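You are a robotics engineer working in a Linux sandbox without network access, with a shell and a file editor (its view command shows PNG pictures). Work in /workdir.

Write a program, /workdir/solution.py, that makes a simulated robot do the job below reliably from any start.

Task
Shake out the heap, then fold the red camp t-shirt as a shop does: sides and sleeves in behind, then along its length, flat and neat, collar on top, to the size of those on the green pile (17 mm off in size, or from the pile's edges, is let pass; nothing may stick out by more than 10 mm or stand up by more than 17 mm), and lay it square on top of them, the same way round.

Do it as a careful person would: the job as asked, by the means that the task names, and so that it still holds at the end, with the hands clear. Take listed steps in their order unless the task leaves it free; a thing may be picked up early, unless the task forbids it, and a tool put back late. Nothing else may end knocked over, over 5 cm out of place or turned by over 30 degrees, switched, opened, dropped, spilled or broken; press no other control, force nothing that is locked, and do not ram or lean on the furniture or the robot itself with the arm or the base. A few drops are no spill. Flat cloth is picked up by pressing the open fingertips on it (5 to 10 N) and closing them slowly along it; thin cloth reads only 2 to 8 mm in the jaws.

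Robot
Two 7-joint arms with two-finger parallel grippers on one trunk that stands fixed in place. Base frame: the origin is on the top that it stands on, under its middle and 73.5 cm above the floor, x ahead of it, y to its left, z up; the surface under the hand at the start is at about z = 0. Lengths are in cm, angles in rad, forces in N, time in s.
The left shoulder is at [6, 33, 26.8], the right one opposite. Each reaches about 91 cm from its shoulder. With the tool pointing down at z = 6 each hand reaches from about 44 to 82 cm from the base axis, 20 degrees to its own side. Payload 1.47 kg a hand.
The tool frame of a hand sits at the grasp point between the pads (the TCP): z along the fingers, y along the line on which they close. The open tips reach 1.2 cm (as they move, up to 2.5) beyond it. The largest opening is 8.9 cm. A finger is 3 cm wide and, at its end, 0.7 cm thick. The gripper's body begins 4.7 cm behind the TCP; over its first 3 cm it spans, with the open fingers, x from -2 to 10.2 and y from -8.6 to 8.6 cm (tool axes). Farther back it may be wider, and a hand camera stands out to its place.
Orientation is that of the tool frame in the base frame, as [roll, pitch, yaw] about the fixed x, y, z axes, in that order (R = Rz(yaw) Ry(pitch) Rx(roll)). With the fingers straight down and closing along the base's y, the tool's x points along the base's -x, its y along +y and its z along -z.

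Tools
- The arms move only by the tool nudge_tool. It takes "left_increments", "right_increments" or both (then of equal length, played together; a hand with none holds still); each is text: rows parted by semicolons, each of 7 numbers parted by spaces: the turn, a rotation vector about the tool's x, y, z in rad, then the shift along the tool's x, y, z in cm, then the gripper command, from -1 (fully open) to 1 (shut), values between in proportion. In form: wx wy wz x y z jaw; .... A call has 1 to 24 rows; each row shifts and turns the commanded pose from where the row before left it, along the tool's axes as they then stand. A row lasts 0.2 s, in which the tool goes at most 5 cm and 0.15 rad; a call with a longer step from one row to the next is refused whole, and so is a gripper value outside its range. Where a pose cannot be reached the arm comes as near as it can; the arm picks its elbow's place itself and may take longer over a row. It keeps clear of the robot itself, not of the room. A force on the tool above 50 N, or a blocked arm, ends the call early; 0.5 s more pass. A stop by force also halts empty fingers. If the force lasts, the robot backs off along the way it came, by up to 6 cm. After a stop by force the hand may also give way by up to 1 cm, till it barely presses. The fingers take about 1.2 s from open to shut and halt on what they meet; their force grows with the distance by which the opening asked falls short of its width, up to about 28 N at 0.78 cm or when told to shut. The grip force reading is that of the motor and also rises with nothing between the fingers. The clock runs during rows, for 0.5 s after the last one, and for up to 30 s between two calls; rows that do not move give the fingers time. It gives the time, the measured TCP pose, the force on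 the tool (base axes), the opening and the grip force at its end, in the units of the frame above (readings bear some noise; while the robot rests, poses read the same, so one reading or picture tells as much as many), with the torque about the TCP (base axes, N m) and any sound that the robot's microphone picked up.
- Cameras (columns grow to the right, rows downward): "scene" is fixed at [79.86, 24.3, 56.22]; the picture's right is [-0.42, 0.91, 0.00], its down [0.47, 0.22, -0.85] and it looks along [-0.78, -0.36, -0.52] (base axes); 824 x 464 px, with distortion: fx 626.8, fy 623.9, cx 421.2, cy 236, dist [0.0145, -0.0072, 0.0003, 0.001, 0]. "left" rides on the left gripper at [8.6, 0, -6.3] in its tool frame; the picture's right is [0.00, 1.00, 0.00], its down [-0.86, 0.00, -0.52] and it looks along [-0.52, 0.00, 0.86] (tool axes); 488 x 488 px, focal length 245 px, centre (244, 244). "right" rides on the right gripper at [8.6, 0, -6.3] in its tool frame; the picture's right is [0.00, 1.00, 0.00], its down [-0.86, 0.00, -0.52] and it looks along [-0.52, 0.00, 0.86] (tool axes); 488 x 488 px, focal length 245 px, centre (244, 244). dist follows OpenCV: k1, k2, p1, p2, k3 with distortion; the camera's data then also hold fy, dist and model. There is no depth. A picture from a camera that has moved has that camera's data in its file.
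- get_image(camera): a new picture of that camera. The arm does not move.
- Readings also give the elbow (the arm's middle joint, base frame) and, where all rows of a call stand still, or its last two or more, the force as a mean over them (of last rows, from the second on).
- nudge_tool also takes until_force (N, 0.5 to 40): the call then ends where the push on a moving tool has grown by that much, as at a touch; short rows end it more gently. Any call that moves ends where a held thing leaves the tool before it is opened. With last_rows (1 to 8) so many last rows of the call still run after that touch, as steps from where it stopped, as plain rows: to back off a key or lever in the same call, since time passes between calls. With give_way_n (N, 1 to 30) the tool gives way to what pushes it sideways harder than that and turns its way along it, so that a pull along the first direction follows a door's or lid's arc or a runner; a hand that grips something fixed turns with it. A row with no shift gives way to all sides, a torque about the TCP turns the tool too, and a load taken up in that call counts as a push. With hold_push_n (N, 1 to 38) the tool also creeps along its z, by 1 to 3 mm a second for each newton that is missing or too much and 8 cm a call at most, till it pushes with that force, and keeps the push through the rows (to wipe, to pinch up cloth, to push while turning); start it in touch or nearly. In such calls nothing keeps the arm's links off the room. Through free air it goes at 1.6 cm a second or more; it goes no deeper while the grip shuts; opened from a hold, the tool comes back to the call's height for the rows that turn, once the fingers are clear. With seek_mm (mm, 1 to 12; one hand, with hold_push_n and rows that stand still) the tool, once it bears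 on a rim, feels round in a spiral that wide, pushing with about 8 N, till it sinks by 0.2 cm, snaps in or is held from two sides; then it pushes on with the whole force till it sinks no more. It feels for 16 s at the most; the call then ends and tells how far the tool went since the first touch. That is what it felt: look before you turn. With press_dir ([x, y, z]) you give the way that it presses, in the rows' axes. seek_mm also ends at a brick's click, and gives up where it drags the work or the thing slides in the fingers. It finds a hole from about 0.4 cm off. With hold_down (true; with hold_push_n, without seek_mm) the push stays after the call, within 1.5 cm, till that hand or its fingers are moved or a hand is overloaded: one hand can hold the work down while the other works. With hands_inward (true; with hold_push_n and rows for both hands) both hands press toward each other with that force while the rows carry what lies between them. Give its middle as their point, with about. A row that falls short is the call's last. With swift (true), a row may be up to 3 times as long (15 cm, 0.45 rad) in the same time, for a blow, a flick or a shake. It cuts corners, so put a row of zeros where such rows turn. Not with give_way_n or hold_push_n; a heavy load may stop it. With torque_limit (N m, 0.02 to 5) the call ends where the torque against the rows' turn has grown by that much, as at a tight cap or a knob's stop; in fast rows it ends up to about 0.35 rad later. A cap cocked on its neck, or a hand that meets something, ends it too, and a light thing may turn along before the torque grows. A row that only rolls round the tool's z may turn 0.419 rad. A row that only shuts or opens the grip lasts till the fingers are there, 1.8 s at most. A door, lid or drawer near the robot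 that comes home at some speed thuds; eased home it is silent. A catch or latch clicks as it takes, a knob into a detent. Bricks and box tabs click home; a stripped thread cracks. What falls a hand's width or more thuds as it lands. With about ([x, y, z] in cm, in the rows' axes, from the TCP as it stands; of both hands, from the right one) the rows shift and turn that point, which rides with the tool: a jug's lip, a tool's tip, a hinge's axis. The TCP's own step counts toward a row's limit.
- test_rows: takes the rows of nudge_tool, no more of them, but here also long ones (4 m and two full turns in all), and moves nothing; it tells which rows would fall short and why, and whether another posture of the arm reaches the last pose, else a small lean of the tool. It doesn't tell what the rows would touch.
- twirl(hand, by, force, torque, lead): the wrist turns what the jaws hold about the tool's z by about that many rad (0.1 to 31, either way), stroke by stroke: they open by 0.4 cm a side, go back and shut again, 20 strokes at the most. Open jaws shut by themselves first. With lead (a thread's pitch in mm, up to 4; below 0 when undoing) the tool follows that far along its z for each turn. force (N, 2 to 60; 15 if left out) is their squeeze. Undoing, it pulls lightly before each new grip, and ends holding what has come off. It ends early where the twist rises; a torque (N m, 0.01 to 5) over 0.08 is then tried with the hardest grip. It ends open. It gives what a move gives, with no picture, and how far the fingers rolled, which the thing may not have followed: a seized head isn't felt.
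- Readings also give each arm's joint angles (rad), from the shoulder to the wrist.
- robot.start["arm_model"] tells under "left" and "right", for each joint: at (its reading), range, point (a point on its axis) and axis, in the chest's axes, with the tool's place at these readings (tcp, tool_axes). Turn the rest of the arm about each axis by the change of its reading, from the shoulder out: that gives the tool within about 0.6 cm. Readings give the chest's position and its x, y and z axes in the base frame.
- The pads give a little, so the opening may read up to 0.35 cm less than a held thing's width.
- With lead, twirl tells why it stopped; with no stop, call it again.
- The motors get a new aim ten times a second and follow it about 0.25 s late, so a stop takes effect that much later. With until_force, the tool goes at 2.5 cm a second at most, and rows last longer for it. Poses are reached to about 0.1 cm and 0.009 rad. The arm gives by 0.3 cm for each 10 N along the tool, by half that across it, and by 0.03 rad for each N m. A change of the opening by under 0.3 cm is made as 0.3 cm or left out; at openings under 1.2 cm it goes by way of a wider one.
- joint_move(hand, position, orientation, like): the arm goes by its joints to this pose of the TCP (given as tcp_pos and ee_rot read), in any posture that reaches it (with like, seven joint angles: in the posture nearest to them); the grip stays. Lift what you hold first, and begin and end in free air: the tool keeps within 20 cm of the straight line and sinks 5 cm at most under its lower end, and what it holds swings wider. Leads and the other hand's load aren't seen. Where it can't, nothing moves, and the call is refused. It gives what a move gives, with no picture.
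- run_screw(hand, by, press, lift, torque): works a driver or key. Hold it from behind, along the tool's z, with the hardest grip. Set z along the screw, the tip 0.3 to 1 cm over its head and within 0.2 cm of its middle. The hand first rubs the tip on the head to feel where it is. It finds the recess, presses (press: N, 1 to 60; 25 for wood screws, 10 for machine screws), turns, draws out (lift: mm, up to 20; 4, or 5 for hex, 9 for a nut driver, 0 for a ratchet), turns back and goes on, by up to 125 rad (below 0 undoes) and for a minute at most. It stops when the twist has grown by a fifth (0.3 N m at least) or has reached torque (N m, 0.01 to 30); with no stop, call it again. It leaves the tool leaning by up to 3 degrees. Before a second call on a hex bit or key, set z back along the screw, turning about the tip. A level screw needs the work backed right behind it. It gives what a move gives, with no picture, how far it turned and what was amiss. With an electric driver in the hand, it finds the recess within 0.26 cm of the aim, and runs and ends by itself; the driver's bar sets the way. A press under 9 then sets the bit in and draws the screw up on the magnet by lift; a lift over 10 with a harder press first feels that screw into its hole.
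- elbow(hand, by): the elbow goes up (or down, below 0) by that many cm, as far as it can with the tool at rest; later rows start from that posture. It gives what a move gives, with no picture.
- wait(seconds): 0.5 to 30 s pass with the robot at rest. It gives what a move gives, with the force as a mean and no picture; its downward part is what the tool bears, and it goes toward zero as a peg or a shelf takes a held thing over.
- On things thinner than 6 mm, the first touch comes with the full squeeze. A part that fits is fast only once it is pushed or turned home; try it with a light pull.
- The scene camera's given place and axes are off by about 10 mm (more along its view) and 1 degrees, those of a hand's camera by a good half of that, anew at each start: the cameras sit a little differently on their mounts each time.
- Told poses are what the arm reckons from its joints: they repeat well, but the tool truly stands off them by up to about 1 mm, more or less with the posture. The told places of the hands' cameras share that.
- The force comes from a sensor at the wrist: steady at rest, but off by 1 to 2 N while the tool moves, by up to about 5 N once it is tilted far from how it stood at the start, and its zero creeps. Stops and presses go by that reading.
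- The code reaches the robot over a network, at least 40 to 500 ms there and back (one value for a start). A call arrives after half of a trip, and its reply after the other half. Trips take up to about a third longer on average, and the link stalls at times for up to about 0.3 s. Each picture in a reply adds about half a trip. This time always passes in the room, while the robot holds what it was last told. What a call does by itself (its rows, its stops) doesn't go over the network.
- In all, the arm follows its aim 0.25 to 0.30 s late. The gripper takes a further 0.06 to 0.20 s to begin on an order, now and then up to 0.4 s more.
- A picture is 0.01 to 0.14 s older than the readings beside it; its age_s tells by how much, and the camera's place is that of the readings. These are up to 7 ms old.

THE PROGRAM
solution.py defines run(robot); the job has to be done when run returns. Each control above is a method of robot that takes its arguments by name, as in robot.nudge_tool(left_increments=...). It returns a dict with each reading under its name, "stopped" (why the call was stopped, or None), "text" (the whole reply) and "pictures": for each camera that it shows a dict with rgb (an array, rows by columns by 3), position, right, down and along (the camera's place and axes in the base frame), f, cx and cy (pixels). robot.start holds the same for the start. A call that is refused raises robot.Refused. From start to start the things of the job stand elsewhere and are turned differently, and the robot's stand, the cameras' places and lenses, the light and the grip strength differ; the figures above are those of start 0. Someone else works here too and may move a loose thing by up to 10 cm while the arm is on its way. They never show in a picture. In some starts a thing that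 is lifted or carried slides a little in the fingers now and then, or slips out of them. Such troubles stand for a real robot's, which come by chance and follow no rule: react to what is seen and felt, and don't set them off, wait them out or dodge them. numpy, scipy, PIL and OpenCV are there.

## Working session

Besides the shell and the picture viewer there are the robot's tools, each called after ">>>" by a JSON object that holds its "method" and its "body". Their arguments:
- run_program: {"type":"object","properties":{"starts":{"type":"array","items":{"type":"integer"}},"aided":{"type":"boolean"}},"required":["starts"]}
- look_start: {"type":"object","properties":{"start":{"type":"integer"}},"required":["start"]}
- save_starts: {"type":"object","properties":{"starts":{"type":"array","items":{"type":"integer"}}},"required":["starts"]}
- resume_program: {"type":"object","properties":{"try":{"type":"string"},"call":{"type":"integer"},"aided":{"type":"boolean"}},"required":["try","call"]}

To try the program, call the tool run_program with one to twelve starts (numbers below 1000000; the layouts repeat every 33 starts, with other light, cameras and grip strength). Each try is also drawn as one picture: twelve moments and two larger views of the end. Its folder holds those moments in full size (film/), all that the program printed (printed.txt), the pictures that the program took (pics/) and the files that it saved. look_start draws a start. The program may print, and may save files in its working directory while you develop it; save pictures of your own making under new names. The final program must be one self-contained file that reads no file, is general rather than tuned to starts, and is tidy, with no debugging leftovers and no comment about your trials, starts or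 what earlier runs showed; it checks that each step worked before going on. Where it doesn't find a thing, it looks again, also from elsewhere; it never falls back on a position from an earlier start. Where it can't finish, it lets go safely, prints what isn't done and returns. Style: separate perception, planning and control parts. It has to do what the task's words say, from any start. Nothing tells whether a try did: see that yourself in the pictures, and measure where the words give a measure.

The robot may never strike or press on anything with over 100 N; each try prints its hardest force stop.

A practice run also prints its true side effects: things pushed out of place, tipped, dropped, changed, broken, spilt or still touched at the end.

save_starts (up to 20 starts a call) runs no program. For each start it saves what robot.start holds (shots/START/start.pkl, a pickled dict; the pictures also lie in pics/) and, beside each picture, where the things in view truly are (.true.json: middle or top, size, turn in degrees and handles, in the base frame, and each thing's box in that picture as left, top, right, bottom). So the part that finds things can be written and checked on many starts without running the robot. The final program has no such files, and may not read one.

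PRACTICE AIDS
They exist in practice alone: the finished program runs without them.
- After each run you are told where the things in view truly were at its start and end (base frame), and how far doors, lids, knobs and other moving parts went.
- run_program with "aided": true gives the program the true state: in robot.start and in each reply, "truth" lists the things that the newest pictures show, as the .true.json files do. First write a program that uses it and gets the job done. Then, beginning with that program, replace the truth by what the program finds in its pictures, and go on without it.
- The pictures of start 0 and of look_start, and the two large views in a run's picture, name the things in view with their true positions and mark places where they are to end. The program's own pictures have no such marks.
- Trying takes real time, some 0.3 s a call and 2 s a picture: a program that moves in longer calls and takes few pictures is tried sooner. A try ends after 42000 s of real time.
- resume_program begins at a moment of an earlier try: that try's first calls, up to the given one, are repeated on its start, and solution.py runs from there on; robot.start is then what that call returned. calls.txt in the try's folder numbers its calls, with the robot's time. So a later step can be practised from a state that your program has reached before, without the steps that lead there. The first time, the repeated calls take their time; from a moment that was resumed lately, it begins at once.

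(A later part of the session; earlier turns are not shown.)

```bash
cd /workdir && ls; ls dev; cat dev/spy.py dev/wrap.py dev/cap.py dev/lg.sh; cat dev/mock.py
```

```text
__pycache__
dev
mk.sh
old
pics
runs
shots
solution.py
src
start0
base.py
cap.py
db.py
e1.py
e2.py
e3.py
e4.py
e5.py
ed.py
f1.py
f2.py
feas.py
fit.py
fl.py
g1.py
geo.py
gl.py
h0.py
h1.py
hm.py
j1.py
lay.py
layouts.pkl
lg.sh
lib.py
m.png
m2.png
mkl.py
mkres.py
mock.py
mont.py
perc.py
r1.py
reg.py
res.py
s1.py
s2.py
sh.py
show.py
side.py
sites.py
spy.py
survey.pkl
sv.py
t1.py
t2.py
tab.py
tf.py
tp.py
tq.py
vis.py
wrap.py
import pickle as _pk, time as _tm, sys as _sys
class Spy:
    "development wrapper: logs calls and truth to files"
    def __init__(s,robot):
        s.r=robot; s.start=robot.start; s.Refused=robot.Refused; s.n=0; s.t0=_tm.time(); s.f=open("log.txt","w"); s.rec=[]; s.truth=None; s.pile=None; s.notes={}
        s.take(robot.start); s.rec.append(dict(n=0,kind="start",truth=robot.start.get("truth"),notes=s.notes))
    def take(s,rep):
        for t in rep.get("truth") or []:
            if "red" in t["name"]: s.truth=t
            if "green" in t["name"] and t["centre"][2]>3: s.pile=t
    def log(s,*a): s.f.write(" ".join(map(str,a))+"\n"); s.f.flush()
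    def tag(s):
        f=_sys._getframe(2); names=[]
        while f and f.f_code.co_name!="run":
            if f.f_code.co_name not in("move","picture","<listcomp>","<dictcomp>","<genexpr>"): names.append(f.f_code.co_name)
            f=f.f_back
        return "/".join(names[:2][::-1])
    def __getattr__(s,name):
        fn=getattr(s.r,name)
        def call(**kw):
            try: rep=fn(**kw)
            except s.Refused as e:
                s.log(f"[-] REFUSED {name} {s.tag()}",kw.get("hand"),[round(x) for x in kw.get("position",[])],str(e)[:100]); raise
            s.n+=1; s.take(rep); tag=s.tag()
            if name=="get_image":
                s.log(f"[{s.n}] look {kw['camera']} {tag}",s.truth and [s.truth[k] for k in("own_corners","neck","lies_open","top_z")])
                s.rec.append(dict(n=s.n,kind="look",tag=tag,cam=kw["camera"],truth=rep.get("truth")))
                _pk.dump(s.rec,open("rec.pkl","wb"))
            elif name=="test_rows":
                s.log(f"[{s.n}] test {tag}",*[k[0]+" "+v[v.find("("):][:110] for k,v in rep.items() if "fall short" in k])
            elif "t" in rep:
                s.log(f"[{s.n}] {tag} t={rep['t']} real={_tm.time()-s.t0:.0f}",*[f"| {h[0]} {[round(x,1) for x in rep[h+'_tcp_pos']]} F{rep[h+'_wrist_force']} g{rep[h+'_finger_gap']} e{rep[h+'_elbow'][2]:.0f} j{rep[h+'_joint angles'][2]:.1f},{rep[h+'_joint angles'][6]:.1f}".replace(", ",",") for h in ("left","right")],
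                      "STOP "+str(rep["stopped"])[:150] if rep["stopped"] else "",*[l[:220] for l in rep["text"].split("\n") if "short" in l or "sound" in l or "slid" in l])
            return rep
        return call
_run, _Job = run, Job
class Cap(Exception): pass
class Job(_Job):
    def real(s): return _tm.time()-s.hands.robot.t0
    def survey(s):
        super().survey(); r=s.hands.robot
        r.notes.update(mounts=s.mounts,table=np.packbits(s.table))
    def note(s):
        s.hands.robot.notes.update(pile=vars(s.room.pile),airing=vars(s.airing),folding=s.folding and vars(s.folding))
    def lay_flat(s):
        s.note(); super().lay_flat()
    def open_out(s):
        s.note()
        if s.real()>NEW_CAP: raise Cap
        super().open_out()
    def shirt(s,*a,**k):
        if s.real()>CAP: raise Cap
        return super().shirt(*a,**k)
    def demand(s,what,error,limit):
        if STRICT: return super().demand(what,error,limit)
        print(f"{what}: {error:.1f} cm off")
    def scan(s,xy,height,turn,base):
        for k in (0,-1,1):
            hand=LEFT if xy[1]>14 else RIGHT
            s.hands.travel({hand:view_pose((*(xy+k*base*perp(direction(turn))),height),SIDE[hand]*math.pi+turn)}); s.hands.picture(hand)
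    def stack(s,depth):
        super().stack(depth); s.note(); s.seen=0
    def inspect(s):
        super().inspect(); P=s.room.pile; s.seen+=1
        if SCAN and s.seen==2: s.scan(P.centre,38,heading(P.ahead),9)
def run(robot):
    global print
    robot=Spy(robot); print=lambda *a: robot.log("##",*a)
    try: _run(robot)
    except Cap: print("CAP")
    except Exception:
        import traceback; print("CRASH",traceback.format_exc())
    finally: _pk.dump(robot.rec,open("rec.pkl","wb"))
NEW_CAP,CAP,STRICT,SCAN=5200,46000,False,True
#!/bin/bash
# lg.sh RUN FROM TO : compact log
awk -v a=$2 -v b=$3 '/^\[[0-9]/{n=substr($1,2)+0} n>=a&&n<=b' /workdir/runs/${1/_/_start}/log.txt | sed -E 's/ real=[0-9]+//; s/it found no way.*//; s/\(1 is at the shoulder\)//g; s/the commanded pose.*//; s/\| l \[2[67]\.[0-9],4[67]\.[0-9],30\.[0-9]\][^|]*//; s/\| r \[2[67]\.[0-9],-4[67]\.[0-9],30\.[0-9]\][^|S]*//' | cut -c1-${W:-260}
import sys,pickle; sys.path.insert(0,'/workdir')
import solution as S; from solution import *
L=pickle.load(open('/workdir/dev/layouts.pkl','rb')); l=L[int(sys.argv[1])]
class Mock:
    class Refused(Exception): pass
    def __init__(s):
        s.start=pickle.load(open('/workdir/shots/8/start.pkl','rb')); s.rep={k:v for k,v in s.start.items()}; s.t=0
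    def nudge_tool(s,**k):
        r=dict(s.rep); r['stopped']=None; r['text']=''; r['t']=s.t
        for h in HANDS:
            if h+'_increments' not in k: continue
            R=Rotation.from_euler('xyz',r[h+'_ee_rot']).as_matrix(); p=np.array(r[h+'_tcp_pos'],float); j=list(r[h+'_joint angles']); rows=k[h+'_increments'].split(';'); assert len(rows)<=24
            for row in rows:
                v=np.array(row.split(),float); m=3 if k.get('swift') else 1
                assert np.linalg.norm(v[3:6])<=5*m and np.linalg.norm(v[:3])<=.15*m,(row,k)
                a=heading(p[:2]-SHOULDER[h]); p=p+R@v[3:6]; R=R@Rotation.from_rotvec(v[:3]).as_matrix(); j[6]+=SIDE[h]*(-v[2]-(heading(p[:2]-SHOULDER[h])-a))
            r[h+'_tcp_pos']=list(p); r[h+'_ee_rot']=Rotation.from_matrix(R).as_euler('xyz'); r[h+'_joint angles']=j; r[h+'_finger_gap']=max(0.3,(1-v[6])/2*8.9)
        s.t+=len(rows)*.2+.7; s.rep=r
        f=sys._getframe(1); n=[]
        while f: n.append(f.f_code.co_name); f=f.f_back
        if '-v' in sys.argv: print(f"{s.t:.0f}",'/'.join(n[1:4][::-1]),len(rows),*[(np.round(r[h+'_tcp_pos']).tolist(),round(r[h+'_joint angles'][6],1)) for h in HANDS])
        return r
    def joint_move(s,hand,position,orientation,like):
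        r=dict(s.rep); r['stopped']=None; r['text']=''; s.t+=3; r['t']=s.t
        r[hand+'_tcp_pos']=position; r[hand+'_ee_rot']=orientation; r[hand+'_joint angles']=like; s.rep=r
        if '-v' in sys.argv: print(f"{s.t:.0f} swing",hand,np.round(position),round(like[6],1))
        return r
    def elbow(s,hand,by): return s.rep
    def wait(s,seconds): return s.rep
    def test_rows(s,**k): return {}
    def get_image(s,camera): return {"pictures":{camera:s.start['pictures'][camera]}}
def poly(F,pts,white=None):
    m=np.zeros(MAP_SHAPE,np.uint8); cv2.fillPoly(m,[to_cell(np.array([F.at(*p) for p in pts])).round().astype(np.int32)],1)
    return Cloth(m>0,distance_map(F.at(*white))<4 if white else m>9,True)
P=Box(l["pile"][0],-l["pile"][1],*l["pile"][2:]); rect=lambda w,a,b:[[w,a],[w,b],[-w,b],[-w,a]]
def survey(s):
    s.table=np.unpackbits(l['table']).reshape(MAP_SHAPE)>0; s.mounts={h:np.zeros(6) for h in HANDS}; s.places={"red":np.array([40,-5.]),"green":P.centre}
    for leg in SURVEY: s.hands.travel(leg)
Job.survey=survey; cnt={}
def fc(view,z,colour,within):
    f=sys._getframe(1); n=[]
    while f:
        n.append(f.f_code.co_name)
        if 'self' in f.f_locals and isinstance(f.f_locals['self'],Job): J=f.f_locals['self']; loc=f.f_locals if f.f_code.co_name=='fold_side' else locals().get('loc',{})
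        f=f.f_back
    if colour=='green' and 'inspect' in n: return None
    if colour=='green': return poly(P,rect(9,-10.8,10.8),(0,4))
    A,F=J.airing,J.folding
    if 'trail' in n or 'take_far_tip' in n: return poly(A,[[18,15],[0,22],[-28,15],[0,8]])
    if 'take_sleeves' in n or 'open_out' in n: return poly(A,[[24,-1],[-25,-1],[-14,27],[6,19]])
    if 'take_hem' in n: return poly(Frame(A.at(0,31),-A.ahead),OUTLINE)
    if 'inspect' in n: return poly(P,rect(9.3,-11,11),(0,4))
    if 'packet' in n: return poly(F,rect(9.3,-4,18.3),(0,12))
    if 'strip' in n: return poly(F,rect(9.3,-2,39))
    if 'smooth_out' in n:
        cnt['p']=cnt.get('p',0)+1
        if cnt['p']<=2: return poly(F,np.clip(OUTLINE,[-21.5,-9],[21.5,99])-[0,2])
    if loc.get('side')==LEFT: return poly(F,np.clip(OUTLINE,[-9.3,-9],[99,99])-[0,2])
    return poly(F,OUTLINE-[0,2])
S.find_cloth=fc; S.ATTEMPTS=2
run(Mock())
```

```bash
cd /workdir && cp -r src old/src_035 && ls runs | tail -15 && for s in 67 68 72 81 87; do echo == $s; grep '##' runs/035_start$s/log.txt | cut -c1-140; grep -o 't=[0-9.]*' runs/035_start$s/log.txt | tail -1; done; cat dev/sites.py; cat dev/reg.py
```

```text
032_start62
033_start62
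034_start14
035_start67
035_start68
035_start70
035_start72
035_start78
035_start81
035_start84
035_start86
035_start87
035_start91
035_start96
035_start97
== 67
## laid out: 0.99 of the outline is in place, sleeves 0.38, length 1.027
## laid out: 0.99 of the outline is in place, sleeves 0.99, length 1.007
## the first side: 0.8 cm off
## the width: 0.1 cm off
## the width: 0.0 cm off
## the size: 1.6 cm off
## an edge: 0.6 cm off
## the size: 3.3 cm off
## an edge: 1.3 cm off
## the place on the pile: 21.6 cm off
## the size: 3.6 cm off
## an edge: 1.0 cm off
## the place on the pile: 21.9 cm off
## The red shirt lies folded on the green pile.
t=505.0
== 68
## laid out: 1.00 of the outline is in place, sleeves 0.75, length 1.041
## laid out: 1.00 of the outline is in place, sleeves 0.98, length 1.024
## the first side: 1.8 cm off
## the width: 1.2 cm off
## the width: 1.2 cm off
## the size: 0.5 cm off
## an edge: 0.4 cm off
## the size: 0.6 cm off
## an edge: 0.5 cm off
## the place on the pile: 0.8 cm off
## the size: 0.5 cm off
## an edge: 0.4 cm off
## the place on the pile: 0.6 cm off
## The red shirt lies folded on the green pile.
t=429.2
== 72
## laid out: 0.99 of the outline is in place, sleeves 0.67, length 1.037
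## laid out: 0.99 of the outline is in place, sleeves 0.92, length 1.014
## the first side: 1.8 cm off
## the width: 2.1 cm off
## the width: 2.1 cm off
## the size: 2.1 cm off
## an edge: 0.2 cm off
## the size: 1.3 cm off
## an edge: 0.4 cm off
## the place on the pile: 1.8 cm off
## the size: 1.7 cm off
## an edge: 0.5 cm off
## the place on the pile: 1.6 cm off
## The red shirt lies folded on the green pile.
t=423.6
== 81
## Starting again: the shirt has not come open
## laid out: 1.00 of the outline is in place, sleeves 0.37, length 1.032
## laid out: 0.98 of the outline is in place, sleeves 0.96, length 0.977
## Starting again: the shirt does not lie flat
## laid out: 1.00 of the outline is in place, sleeves 0.61, length 1.039
## laid out: 0.99 of the outline is in place, sleeves 1.00, length 1.014
## the first side: 1.8 cm off
## the width: 1.1 cm off
## the width: 1.2 cm off
## the size: 1.4 cm off
## an edge: 0.3 cm off
## the size: 1.3 cm off
## an edge: 0.4 cm off
## Starting again: the shirt does not cover the pile
## CAP
t=656.3
== 87
## laid out: 1.00 of the outline is in place, sleeves 0.51, length 1.036
## laid out: 1.00 of the outline is in place, sleeves 1.00, length 1.015
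## the first side: 1.4 cm off
## the width: 1.2 cm off
## the width: 1.2 cm off
## the size: 1.1 cm off
## an edge: 1.3 cm off
## the size: 0.9 cm off
## an edge: 1.1 cm off
## the place on the pile: 2.1 cm off
## the size: 1.5 cm off
## an edge: 1.3 cm off
## the place on the pile: 1.7 cm off
## The red shirt lies folded on the green pile.
t=482.9
import sys,time; sys.path.insert(0,'/workdir/dev')
from sh import *
exec("".join(open(f'/workdir/src/{n}.py').read() for n in ('d0_pose','d1_sites')))
L=pickle.load(open('/workdir/dev/layouts.pkl','rb')); ims=[]
for n in map(int,sys.argv[1:]):
    l=L[n]; T=np.unpackbits(l['table']).reshape(MAP_SHAPE)>0; B=Box(l["pile"][0],-l["pile"][1],*l["pile"][2:]); t=time.time(); R=Room(T,B); a,f=R.airing_site(),R.folding_site()
    print(n,a.centre,round(math.degrees(heading(a.ahead))),f.centre,round(math.degrees(heading(f.ahead))),round(time.time()-t,1))
    im=np.zeros(MAP_SHAPE+(3,),np.uint8); im[T]=(90,140,180); im[R.to_pile<0]=(60,160,60); im[R.to_robot<0]=255
    for F,pts,c in ((a,mirrored([[26,-1],[18,31]]),(255,0,0)),(f,OUTLINE-[0,2],(0,0,255))):
        cv2.polylines(im,[to_cell(np.array([F.at(*p) for p in pts])).round().astype(np.int32)],True,c,3)
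    cv2.putText(im,str(n),(600,430),0,1.8,(0,255,255),3); ims.append(im)
mont(ims,4,470,'/workdir/dev/m.png')
"regression of the pile's and the packet's detection on saved pictures"
import sys; sys.path.insert(0,'/workdir/dev')
from sh import *
E=[]
for d in sorted(sum((glob.glob('/workdir/runs/'+p) for p in sys.argv[1:]),[])):
    rec=pickle.load(open(d+'/rec.pkl','rb')); N=rec[0]['notes']; T=np.unpackbits(N['table']).reshape(MAP_SHAPE)>0; out=[]
    for k,(f,r,t) in enumerate([x for x in looks(d) if 'seek' in x[1]['tag']]):
        v=View(r['cam'],load(f),N['mounts'][r['cam']])
        g=[q for q in r['truth'] or [] if 'green' in q['name'] and q['centre'][2]>3]
        if k<2 and abs(v.eye[2]-50)<1.5 and g:
            c=find_cloth(v,PILE_TOP-0.6,'green',grow(T,6))
            if area(c.printed)<25: out.append(f"NO PRINT {area(c.mask):.0f}"); continue
            b=c.folded_box(); e=b.local(np.array(g[0]['centre'][:2])); dy=np.degrees(heading(b.ahead))+90-g[0]['yaw']
            out.append(f"pile a{area(c.mask):.0f} p{area(c.printed):.0f} {b.width:.1f}x{b.length:.1f} e{np.round(e,1)} {dy:.1f}")
        elif v.eye[2]<48.5 and t and t['lies_open']<0.36:
            c=find_cloth(v,v.eye[2]-40.5,'red',grow(T,6))
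            b=c.folded_box() if c.shows_front() else None
            out.append(f"packet#{r['n']} a{area(c.mask):.0f} p{area(c.printed):.0f} "+(f"{b.width:.1f}x{b.length:.1f}" if b else "NO PRINT"))
    print(d.split('/')[-1],*out,sep=' | ')
```

```bash
cd /workdir && for s in 70 78 84 86 91 96 97; do echo == $s; grep '##' runs/035_start$s/log.txt | cut -c1-140 | uniq -c; grep -o 't=[0-9.]*' runs/035_start$s/log.txt | tail -1; done; cat dev/geo.py dev/side.py dev/sv.py dev/ed.py
```

```text
== 70
      1 ## Starting again: the shirt would come to lie on its back
     13 ## Starting again: the arms do not reach
      1 ## Not done: the red shirt does not lie neatly folded on the green pile.
t=272.4
== 78
      1 ## Starting again: stopped in row 3 (left hand): the arm was blocked (arm near the other arm); the commanded pose is now the measured one
      1 ## Starting again: the shirt would come to lie on its back
      1 ## Starting again: the shirt has not come open
      1 ## Starting again: the shirt slipped out of the fingers
      1 ## laid out: 0.93 of the outline is in place, sleeves 0.28, length 1.022
      1 ## laid out: 0.91 of the outline is in place, sleeves 0.93, length 0.951
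      1 ## Starting again: the shirt does not lie flat
      1 ## CAP
t=592.3
== 84
      1 ## Starting again: the arms do not reach
      1 ## Starting again: the shirt lies on its back
      1 ## laid out: 1.00 of the outline is in place, sleeves 0.82, length 1.033
      1 ## laid out: 1.00 of the outline is in place, sleeves 0.99, length 1.013
      1 ## the first side: 2.2 cm off
      1 ## the width: 1.6 cm off
     12 ## Starting again: the arms do not reach
      1 ## Not done: the red shirt does not lie neatly folded on the green pile.
t=594.9
== 86
      1 ## Starting again: the shirt would come to lie on its back
      1 ## laid out: 1.00 of the outline is in place, sleeves 0.67, length 1.036
      1 ## laid out: 0.98 of the outline is in place, sleeves 0.75, length 0.986
      1 ## Starting again: the shirt does not lie flat
      2 ## Starting again: the shirt has not come open
      1 ## CAP
t=531.6
== 91
      1 ## Starting again: the hem does not lie free
      1 ## laid out: 1.00 of the outline is in place, sleeves 0.39, length 1.038
      1 ## laid out: 1.00 of the outline is in place, sleeves 0.56, length 1.012
      1 ## laid out: 1.00 of the outline is in place, sleeves 0.40, length 1.012
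      1 ## Starting again: the shirt does not lie flat
      1 ## laid out: 1.00 of the outline is in place, sleeves 0.47, length 1.038
      1 ## laid out: 1.00 of the outline is in place, sleeves 0.60, length 1.025
      1 ## laid out: 0.95 of the outline is in place, sleeves 0.38, length 1.010
      1 ## Starting again: the shirt does not lie flat
      1 ## CAP
t=565.3
== 96
      2 ## Starting again: the shirt would come to lie on its back
      1 ## laid out: 1.00 of the outline is in place, sleeves 0.57, length 1.034
      1 ## laid out: 1.00 of the outline is in place, sleeves 0.89, length 0.997
      1 ## the first side: 1.9 cm off
      2 ## the width: 1.7 cm off
      1 ## the size: 1.1 cm off
      1 ## an edge: 0.2 cm off
      1 ## Starting again: the left hand did not reach its place
      1 ## Starting again: the shirt has not come open
      1 ## CAP
t=572.8
== 97
      1 ## Starting again: stopped in row 5 (left hand): the arm was blocked (hand on the robot's body); the commanded pose is now the measured one
      1 ## laid out: 0.99 of the outline is in place, sleeves 0.53, length 1.030
      1 ## Starting again: the arms do not reach
      1 ## Starting again: stopped in row 4 (left hand): the arm was blocked (hand on the robot's body); the commanded pose is now the measured one
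      1 ## Starting again: the shirt would come to lie on its back
      1 ## CAP
t=573.0
"fold geometry: strip before the length fold, packet, place on the pile"
import sys,re; sys.path.insert(0,'/workdir/dev')
from sh import *
for d in sorted(sum((glob.glob('/workdir/runs/'+p) for p in sys.argv[1:]),[])):
    rec=pickle.load(open(d+'/rec.pkl','rb')); N=rec[0]['notes']; T=np.unpackbits(N['table']).reshape(MAP_SHAPE)>0; out=[]; last=None
    for f,r,t in [x for x in looks(d) if 'seek' in x[1]['tag']]:
        v=View(r['cam'],load(f),N['mounts'][r['cam']])
        if not t or (t['own_corners'],v.eye[2]>54)==last: continue
        if v.eye[2]>54 and 0.5<t['lies_open']<0.6:
            c=find_cloth(v,0.8,'red',grow(T,6))
            if not c.whole or c.shows_front(): continue
            b=find_strip(c,N['folding']['ahead'])
            if b.width>25: continue
            w=[np.linalg.norm(c.edge(b.at(0,a),b.outward(LEFT))-c.edge(b.at(0,a),b.outward(RIGHT))) for a in (-17,-5,5,13)]
            out.append(f"strip#{r['n']} z{t['top_z']} L{b.length:.1f} w{np.round(w,1)} neck{b.local(np.array(t['neck'][:2])).round(1)}")
        elif v.eye[2]<48.5 and t['lies_open']<0.36:
            c=find_cloth(v,v.eye[2]-40.5,'red',grow(T,6))
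            if not c.shows_front(): continue
            b=c.folded_box(); s=f"packet#{r['n']} z{t['top_z']} {b.width:.1f}x{b.length:.1f}"
            g=[q for q in r['truth'] or [] if 'green' in q['name'] and q['centre'][2]>3]
            if t['top_z']>6.5 and g:
                G=Frame(np.array(g[0]['centre'][:2]),direction(rad(g[0]['yaw']-90))); q=G.local(GRID[c.mask])
                s+=f" off{G.local(b.centre).round(1)} {np.degrees(heading(b.ahead)-heading(G.ahead)):.0f}deg edges R{q[:,0].min()+9.45:.1f} L{q[:,0].max()-9.45:.1f} collar{q[:,1].min()+11.45:.1f} fold{q[:,1].max()-11.45:.1f}"
            out.append(s)
        else: continue
        last=(t['own_corners'],v.eye[2]>54)
    if out: print(d.split('/')[-1],*out,sep='\n    ')
"signed error of the side folds (outward positive) against the plan"
import sys,re; sys.path.insert(0,'/workdir/dev')
from sh import *
for d in sorted(sum((glob.glob('/workdir/runs/'+p) for p in sys.argv[1:]),[])):
    rec=pickle.load(open(d+'/rec.pkl','rb')); N=rec[0]['notes']; T=np.unpackbits(N['table']).reshape(MAP_SHAPE)>0
    log=open(d+'/log.txt').read().split('\n'); folds=[int(l[1:l.index(']')]) for l in log if 'fold_side/carry' in l]
    if not folds: continue
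    L={r['n']:(f,r,t) for f,r,t in looks(d) if 'seek' in r['tag']}; A=np.array(N['folding']['ahead']); half=N['pile']['width']/2; S=None; k=0; done=set()
    def cl(n,z): f,r,t=L[n]; return find_cloth(View(r['cam'],load(f),N['mounts'][r['cam']]),z,'red',grow(T,6)),t
    for n in folds:
        a=max(m for m in L if m<n); b=min([m for m in L if m>n],default=None)
        if b is None or a in done: continue
        done.add(a); c,t=cl(a,0.5); first=t['lies_open']>0.85
        if first: S=None
        h=S.frame() if S else find_hem(c,-A)
        if not h: continue
        S,_=fit_spread(c,h,T,HANDS if first else [LEFT]); F=S.frame(); side=RIGHT if first else LEFT; c2,t2=cl(b,0.8); o=F.outward(side)
        try: e=[(c2.edge(p,o)-p)@o for p in (F.at(SIDE[side]*half,x) for x in (2,8,14,20,26,32,36))]
        except Setback: continue
        mv=[(c2.edge(p,-o)-c.edge(p,-o))@o for p in (F.at(0,x) for x in (3,20))]
        g=[l for l in log if l.startswith(f'[{n}]')][0]
        print(d[-7:],side[0],np.round(e,1),'mean %.1f'%np.mean(e),'other side moved',np.round(mv,1),'wscale %.3f'%np.linalg.norm(S.axes[0]),re.findall(r'g\d\.\d+',g))
from sh import *
"calibrated top views of runs: sv.py COLS WIDTH run[:first[:last]] ..."
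cols=int(sys.argv[1]); ims=[]
for a in sys.argv[2:]:
    d,*rg=a.split(':'); d='/workdir/runs/'+d.replace('_','_start'); lo,hi=([int(x) for x in rg]+[0,9999][len(rg):])
    rec=pickle.load(open(d+'/rec.pkl','rb')); M=rec[0].get('notes',{}).get('mounts'); L=list(looks(d))
    for i,(f,r,t) in enumerate(L):
        lab=d.split('start')[-1]+' #'+str(r['n'])
        if 'survey' in r['tag'] or not lo<=r['n']<=hi: continue
        if i+1<len(L) and L[i+1][1]['n']<=r['n']+2 and L[i+1][1]['tag']==r['tag'] and r['cam']!='scene' and t and L[i+1][2] and L[i+1][2]['own_corners']==t['own_corners'] and not os.environ.get('ALL'): continue
        if r['cam']=='scene':
            im=cv2.imread(f); im=cv2.resize(im,(600,338)); im=np.pad(im,((0,202),(0,0),(0,0))); cv2.putText(im,lab,(5,22),0,0.7,(255,255,255),2); ims.append(im); continue
        v=View(r['cam'],load(f),M[r['cam']])
        if v.axes[2,2]>-0.6 or v.eye[2]<35:
            im=np.pad(cv2.resize(cv2.imread(f),(540,540)),((0,0),(0,60),(0,0))); cv2.putText(im,lab,(5,22),0,0.7,(255,255,255),2); ims.append(im); continue
        if 'pile' in r['tag']: continue
        im=top(v,t,lab) if v.eye[2]>48.5 else top(v,t,lab,half=(16.2,18),res=0.06,z=6.6 if t and t['top_z']>6.5 else 1.8)
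        g=[q for q in r['truth'] or [] if 'green' in q['name'] and q['centre'][2]>3]
        if g and v.eye[2]<48.5:
            B=Box(np.array(g[0]['centre'][:2]),direction(rad(g[0]['yaw']+90)),18.9,22.9)
            Q=np.array([B.at(a*9.45,b*11.45) for a,b in((1,1),(1,-1),(-1,-1),(-1,1))])
            cv2.polylines(im,[((Q-v.eye[:2]+[16.2,18])[:,::-1]/0.06).round().astype(np.int32)],True,(255,255,0),1)
        ims.append(im)
mont(ims,cols,min(600,1900//cols),'/workdir/dev/m.png')
def edit(p,*pairs):
    p='/workdir/'+p; s=open(p).read()
    for a,b in pairs:
        if isinstance(a,tuple): a=s[s.index(a[0]):s.index(a[1],s.index(a[0])) if a[1] else None]
        assert s.count(a)==1,(p,a,s.count(a))
        s=s.replace(a,b)
    open(p,'w').write(s)
```

```bash
cd /workdir && grep -n '##' runs/035_start84/log.txt | head -8; W=230 dev/lg.sh 035_84 148 182 | grep -v ' look ' | head -60
```

```text
53:## Starting again: the arms do not reach
123:## Starting again: the shirt lies on its back
190:## laid out: 1.00 of the outline is in place, sleeves 0.82, length 1.033
205:## laid out: 1.00 of the outline is in place, sleeves 0.99, length 1.013
237:## the first side: 2.2 cm off
251:## the width: 1.6 cm off
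252:## Starting again: the arms do not reach
256:## Starting again: the arms do not reach
[148] take/take t=368.0 | l [12.9,-7.2,2.7] F[0.1,-0.2,8.0] g0.68 e54 j0.1,0.6 | r [41.6,-40.8,2.7] F[-2.0,0.4,7.2] g0.4 e56 j0.1,0.6 
[149] take_sleeves/carry t=371.2 | l [36.1,-7.0,43.1] F[-0.8,-0.6,0.2] g0.64 e55 j-0.1,-0.7 | r [35.9,-51.1,43.3] F[-0.6,0.1,-0.3] g0.4 e56 j-0.0,1.0 
[150] stretch/carry t=372.9 | l [36.1,-5.6,43.1] F[0.0,-1.3,-0.6] g0.64 e55 j-0.1,-0.7 | r [36.0,-52.5,43.3] F[-0.5,0.3,-0.1] g0.4 e56 j-0.1,1.0 
[151] shake/carry t=375.5 | l [36.1,-5.6,43.1] F[-0.6,-0.9,-0.3] g0.64 e55 j-0.1,-0.7 | r [35.9,-52.5,43.3] F[-0.3,0.3,-0.4] g0.4 e56 j-0.1,1.0 
[152] drape/carry t=380.4 | l [14.1,-6.3,3.3] F[-0.3,-0.1,-0.1] g0.64 e55 j0.2,-0.1 | r [14.0,-51.4,3.4] F[-0.5,-0.2,0.4] g0.4 e54 j-0.6,0.8 
[153] test release/can_reach
[154] test release/can_reach
[155] drape/release t=383.6 | l [9.8,-6.3,6.3] F[-0.3,-0.3,-0.4] g1.96 e56 j0.3,-0.1 | r [9.8,-51.5,6.4] F[-0.7,0.0,0.6] g2.0 e49 j-0.6,0.6 
[156] look/travel t=385.1 | l [9.8,-6.2,18.5] F[-0.7,-0.6,0.0] g1.96 e56 j0.2,-0.1 | r [9.8,-51.6,18.6] F[-0.6,0.1,0.4] g2.0 e43 j-0.4,0.6 
[157] travel/swing t=387.6 | l [9.9,-6.3,18.5] F[-0.4,-0.2,-0.1] g1.96 e56 j0.2,-0.1 
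[158] travel/swing t=389.7 | l [23.4,26.1,41.8] F[-0.2,0.1,-0.7] g1.96 e45 j-0.0,0.5 
[160] travel/swing t=392.9 
[161] travel/swing t=395.6 | r [23.1,-29.1,49.9] F[-0.4,-0.6,0.2] g2.0 e48 j0.0,0.2 
[163] travel/swing t=399.5 | r [44.7,-42.4,18.5] F[-0.6,-0.2,0.3] g2.0 e56 j-0.3,-1.8 
[164] travel/swing t=403.0 | l [43.7,-13.7,18.5] F[-0.3,-0.1,-0.2] g1.96 e50 j0.0,-0.6 | r [44.7,-42.3,18.5] F[-0.5,-0.1,0.3] g2.0 e56 j-0.3,-1.8 
[165] test take/can_reach
[166] take/take t=406.1 | l [43.7,-13.7,3.2] F[-0.4,-0.4,0.0] g4.56 e46 j0.0,-0.6 | r [44.6,-42.4,3.1] F[-0.5,-0.2,0.4] g4.52 e55 j-0.3,-1.9 
[167] take/take t=409.9 | l [41.8,-14.0,2.7] F[1.1,0.2,6.7] g0.32 e47 j0.0,-0.6 | r [42.7,-42.4,2.7] F[0.4,0.1,5.4] g0.36 e55 j-0.3,-1.9 
[168] take_hem/carry t=414.2 | l [35.7,6.1,51.1] F[-0.4,-0.4,-0.2] g0.32 e56 j0.0,-1.0 | r [29.6,-21.3,51.2] F[-0.4,0.2,-0.2] g0.36 e55 j0.2,-1.0 
[169] stretch/carry t=416.0 | l [35.8,6.5,51.2] F[-0.5,-0.3,-0.7] g0.32 e56 j0.0,-1.1 | r [29.6,-21.5,51.1] F[-0.5,0.6,-0.5] g0.36 e55 j0.2,-1.0 
[170] shake/carry t=418.4 | l [35.7,6.6,51.2] F[-0.2,-0.8,-0.6] g0.32 e56 j0.0,-1.1 | r [29.6,-21.6,51.2] F[-0.4,1.0,-0.1] g0.36 e55 j0.2,-1.0 
[171] drape/carry t=422.0 | l [43.6,4.3,31.2] F[-0.5,-0.4,-0.2] g0.32 e56 j-0.1,-1.1 | r [37.9,-22.9,31.2] F[-0.3,0.0,0.2] g0.36 e55 j0.1,-1.1 
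[172] drape/carry t=427.5 | l [13.8,10.2,3.4] F[0.0,-0.1,1.0] g0.32 e56 j0.3,-0.7 | r [8.4,-15.9,3.2] F[-0.6,-0.4,0.5] g0.36 e39 j-1.3,0.9 
[173] test release/can_reach
[174] test release/can_reach
[175] drape/release t=430.6 | l [9.7,11.0,6.3] F[-0.6,-0.3,-0.2] g2.04 e54 j0.3,-0.6 | r [4.2,-15.0,6.2] F[-0.4,-0.2,0.4] g2.04 e39 j-1.2,1.0 
[176] look/travel t=432.0 | l [9.7,11.0,18.5] F[-0.3,-0.4,-0.3] g2.04 e48 j0.2,-0.6 | r [4.2,-14.9,18.5] F[-0.3,0.0,0.1] g2.04 e37 j-0.7,1.0 
[177] travel/swing t=435.0 | r [4.2,-14.9,18.4] F[-0.3,-0.2,0.2] g2.04 e37 j-0.7,1.0 
[178] travel/swing t=438.4 | r [23.9,-5.7,49.8] F[-0.6,-0.5,0.3] g2.04 e55 j0.4,1.1 
## laid out: 1.00 of the outline is in place, sleeves 0.82, length 1.033
[181] travel/swing t=441.8 | r [35.4,-30.4,18.5] F[-0.6,0.1,0.1] g2.04 e53 j0.4,0.1 
[182] travel/swing t=444.0 | l [44.4,13.8,18.5] F[0.1,-0.9,0.2] g2.04 e56 j0.0,0.3 | r [35.4,-30.4,18.5] F[-0.6,-0.1,0.2] g2.04 e53 j0.4,0.1 
```

```bash
cd /workdir && python3 dev/sites.py 4 12 18 25 31 30 20 2 21 14 15 1
```

```text
4 [14. -4.] 28 [9. 1.] 12 0.5
12 [ 15. -32.] 0 [ 20. -24.] 4 0.5
18 [ 14. -33.] 0 [ 9. -3.] -16 0.5
25 [ 15. -30.] 0 [ 21. -11.] 0 0.5
31 [ 16. -13.] 28 [ 9. -4.] -8 0.5
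30 [ 17. -28.] 0 [15. -2.] -16 0.5
20 [ 18. -28.] 0 [16. -2.] -8 0.5
2 [ 15. -22.] 16 [14.  0.] 0 0.5
21 [ 17. -28.] 0 [14. -2.] -16 0.5
14 [ 24. -23.] 0 [ 26. -12.] 0 0.5
15 [ 27. -31.] 4 [ 25. -22.] 12 0.5
1 [27. -4.] 0 [21. -2.] 0 0.5
```

View /workdir/dev/m.png

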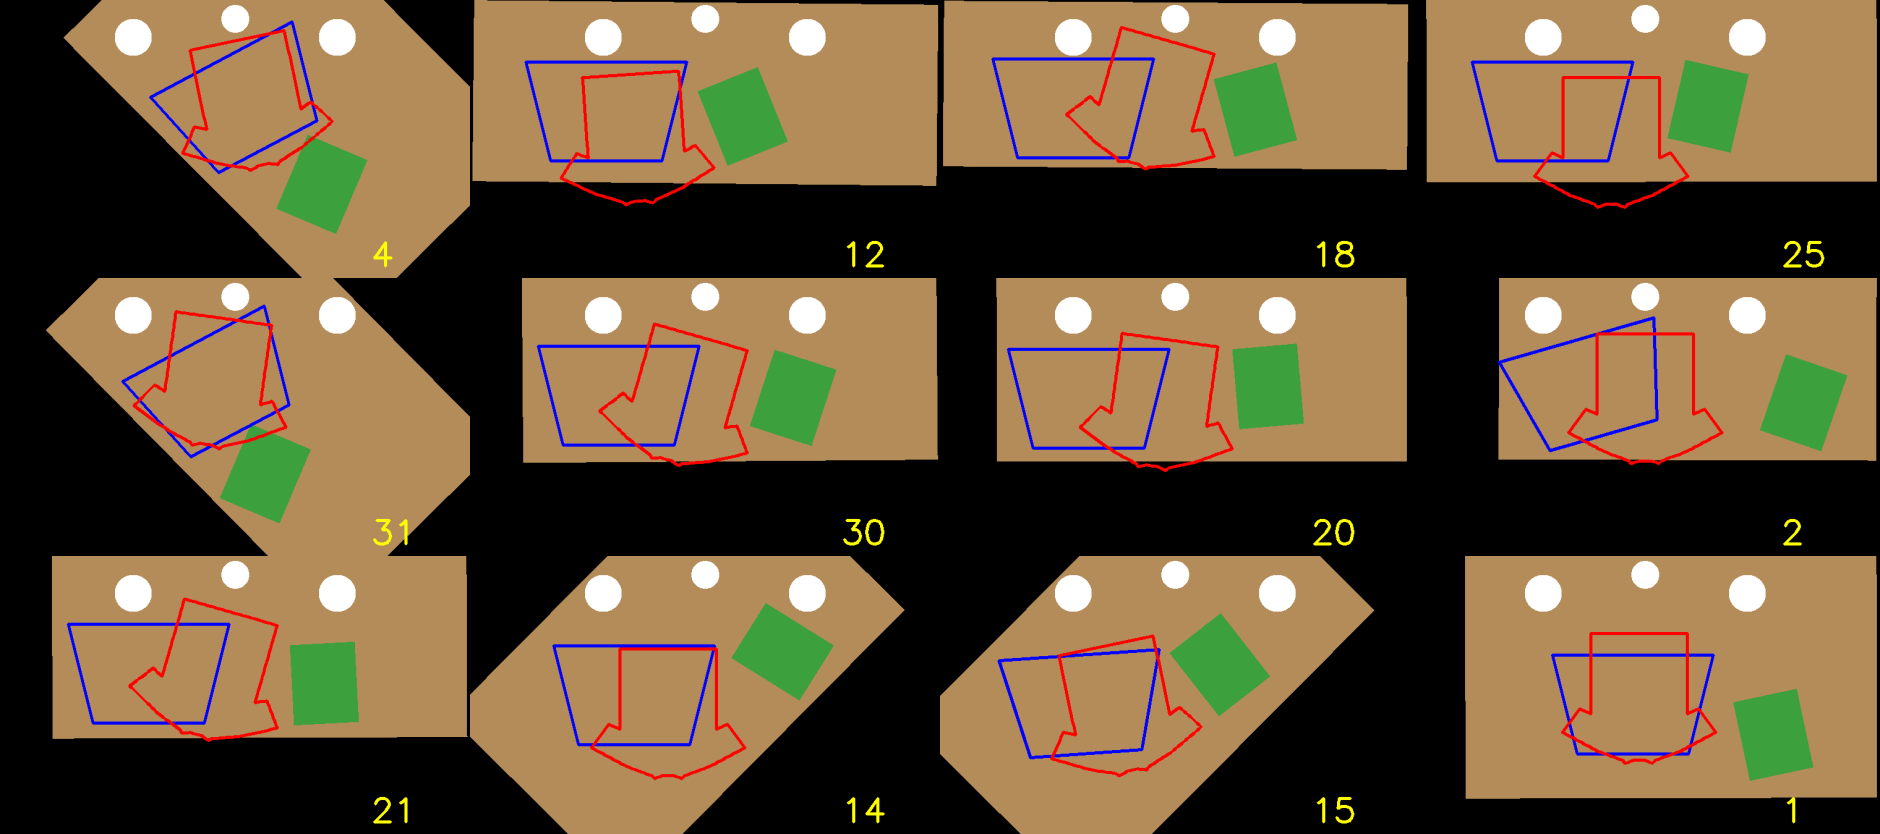

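```bash
cd /workdir && grep -n -B1 'laid out' runs/035_start91/log.txt runs/035_start86/log.txt | grep look | cut -c1-60; python3 dev/sv.py 4 035_91:100:400 035_86:115:150
```

```text
runs/035_start91/log.txt-147-[145] look right seek/look [[[1
runs/035_start91/log.txt-162-[159] look right seek/look [[[2
runs/035_start91/log.txt-177-[173] look right seek/look [[[2
runs/035_start91/log.txt-255-[249] look right seek/look [[[1
runs/035_start91/log.txt-270-[263] look right seek/look [[[2
runs/035_start91/log.txt-285-[277] look right seek/look [[[2
runs/035_start86/log.txt-130-[127] look right seek/look [[[9
runs/035_start86/log.txt-145-[141] look right seek/look [[[9
```

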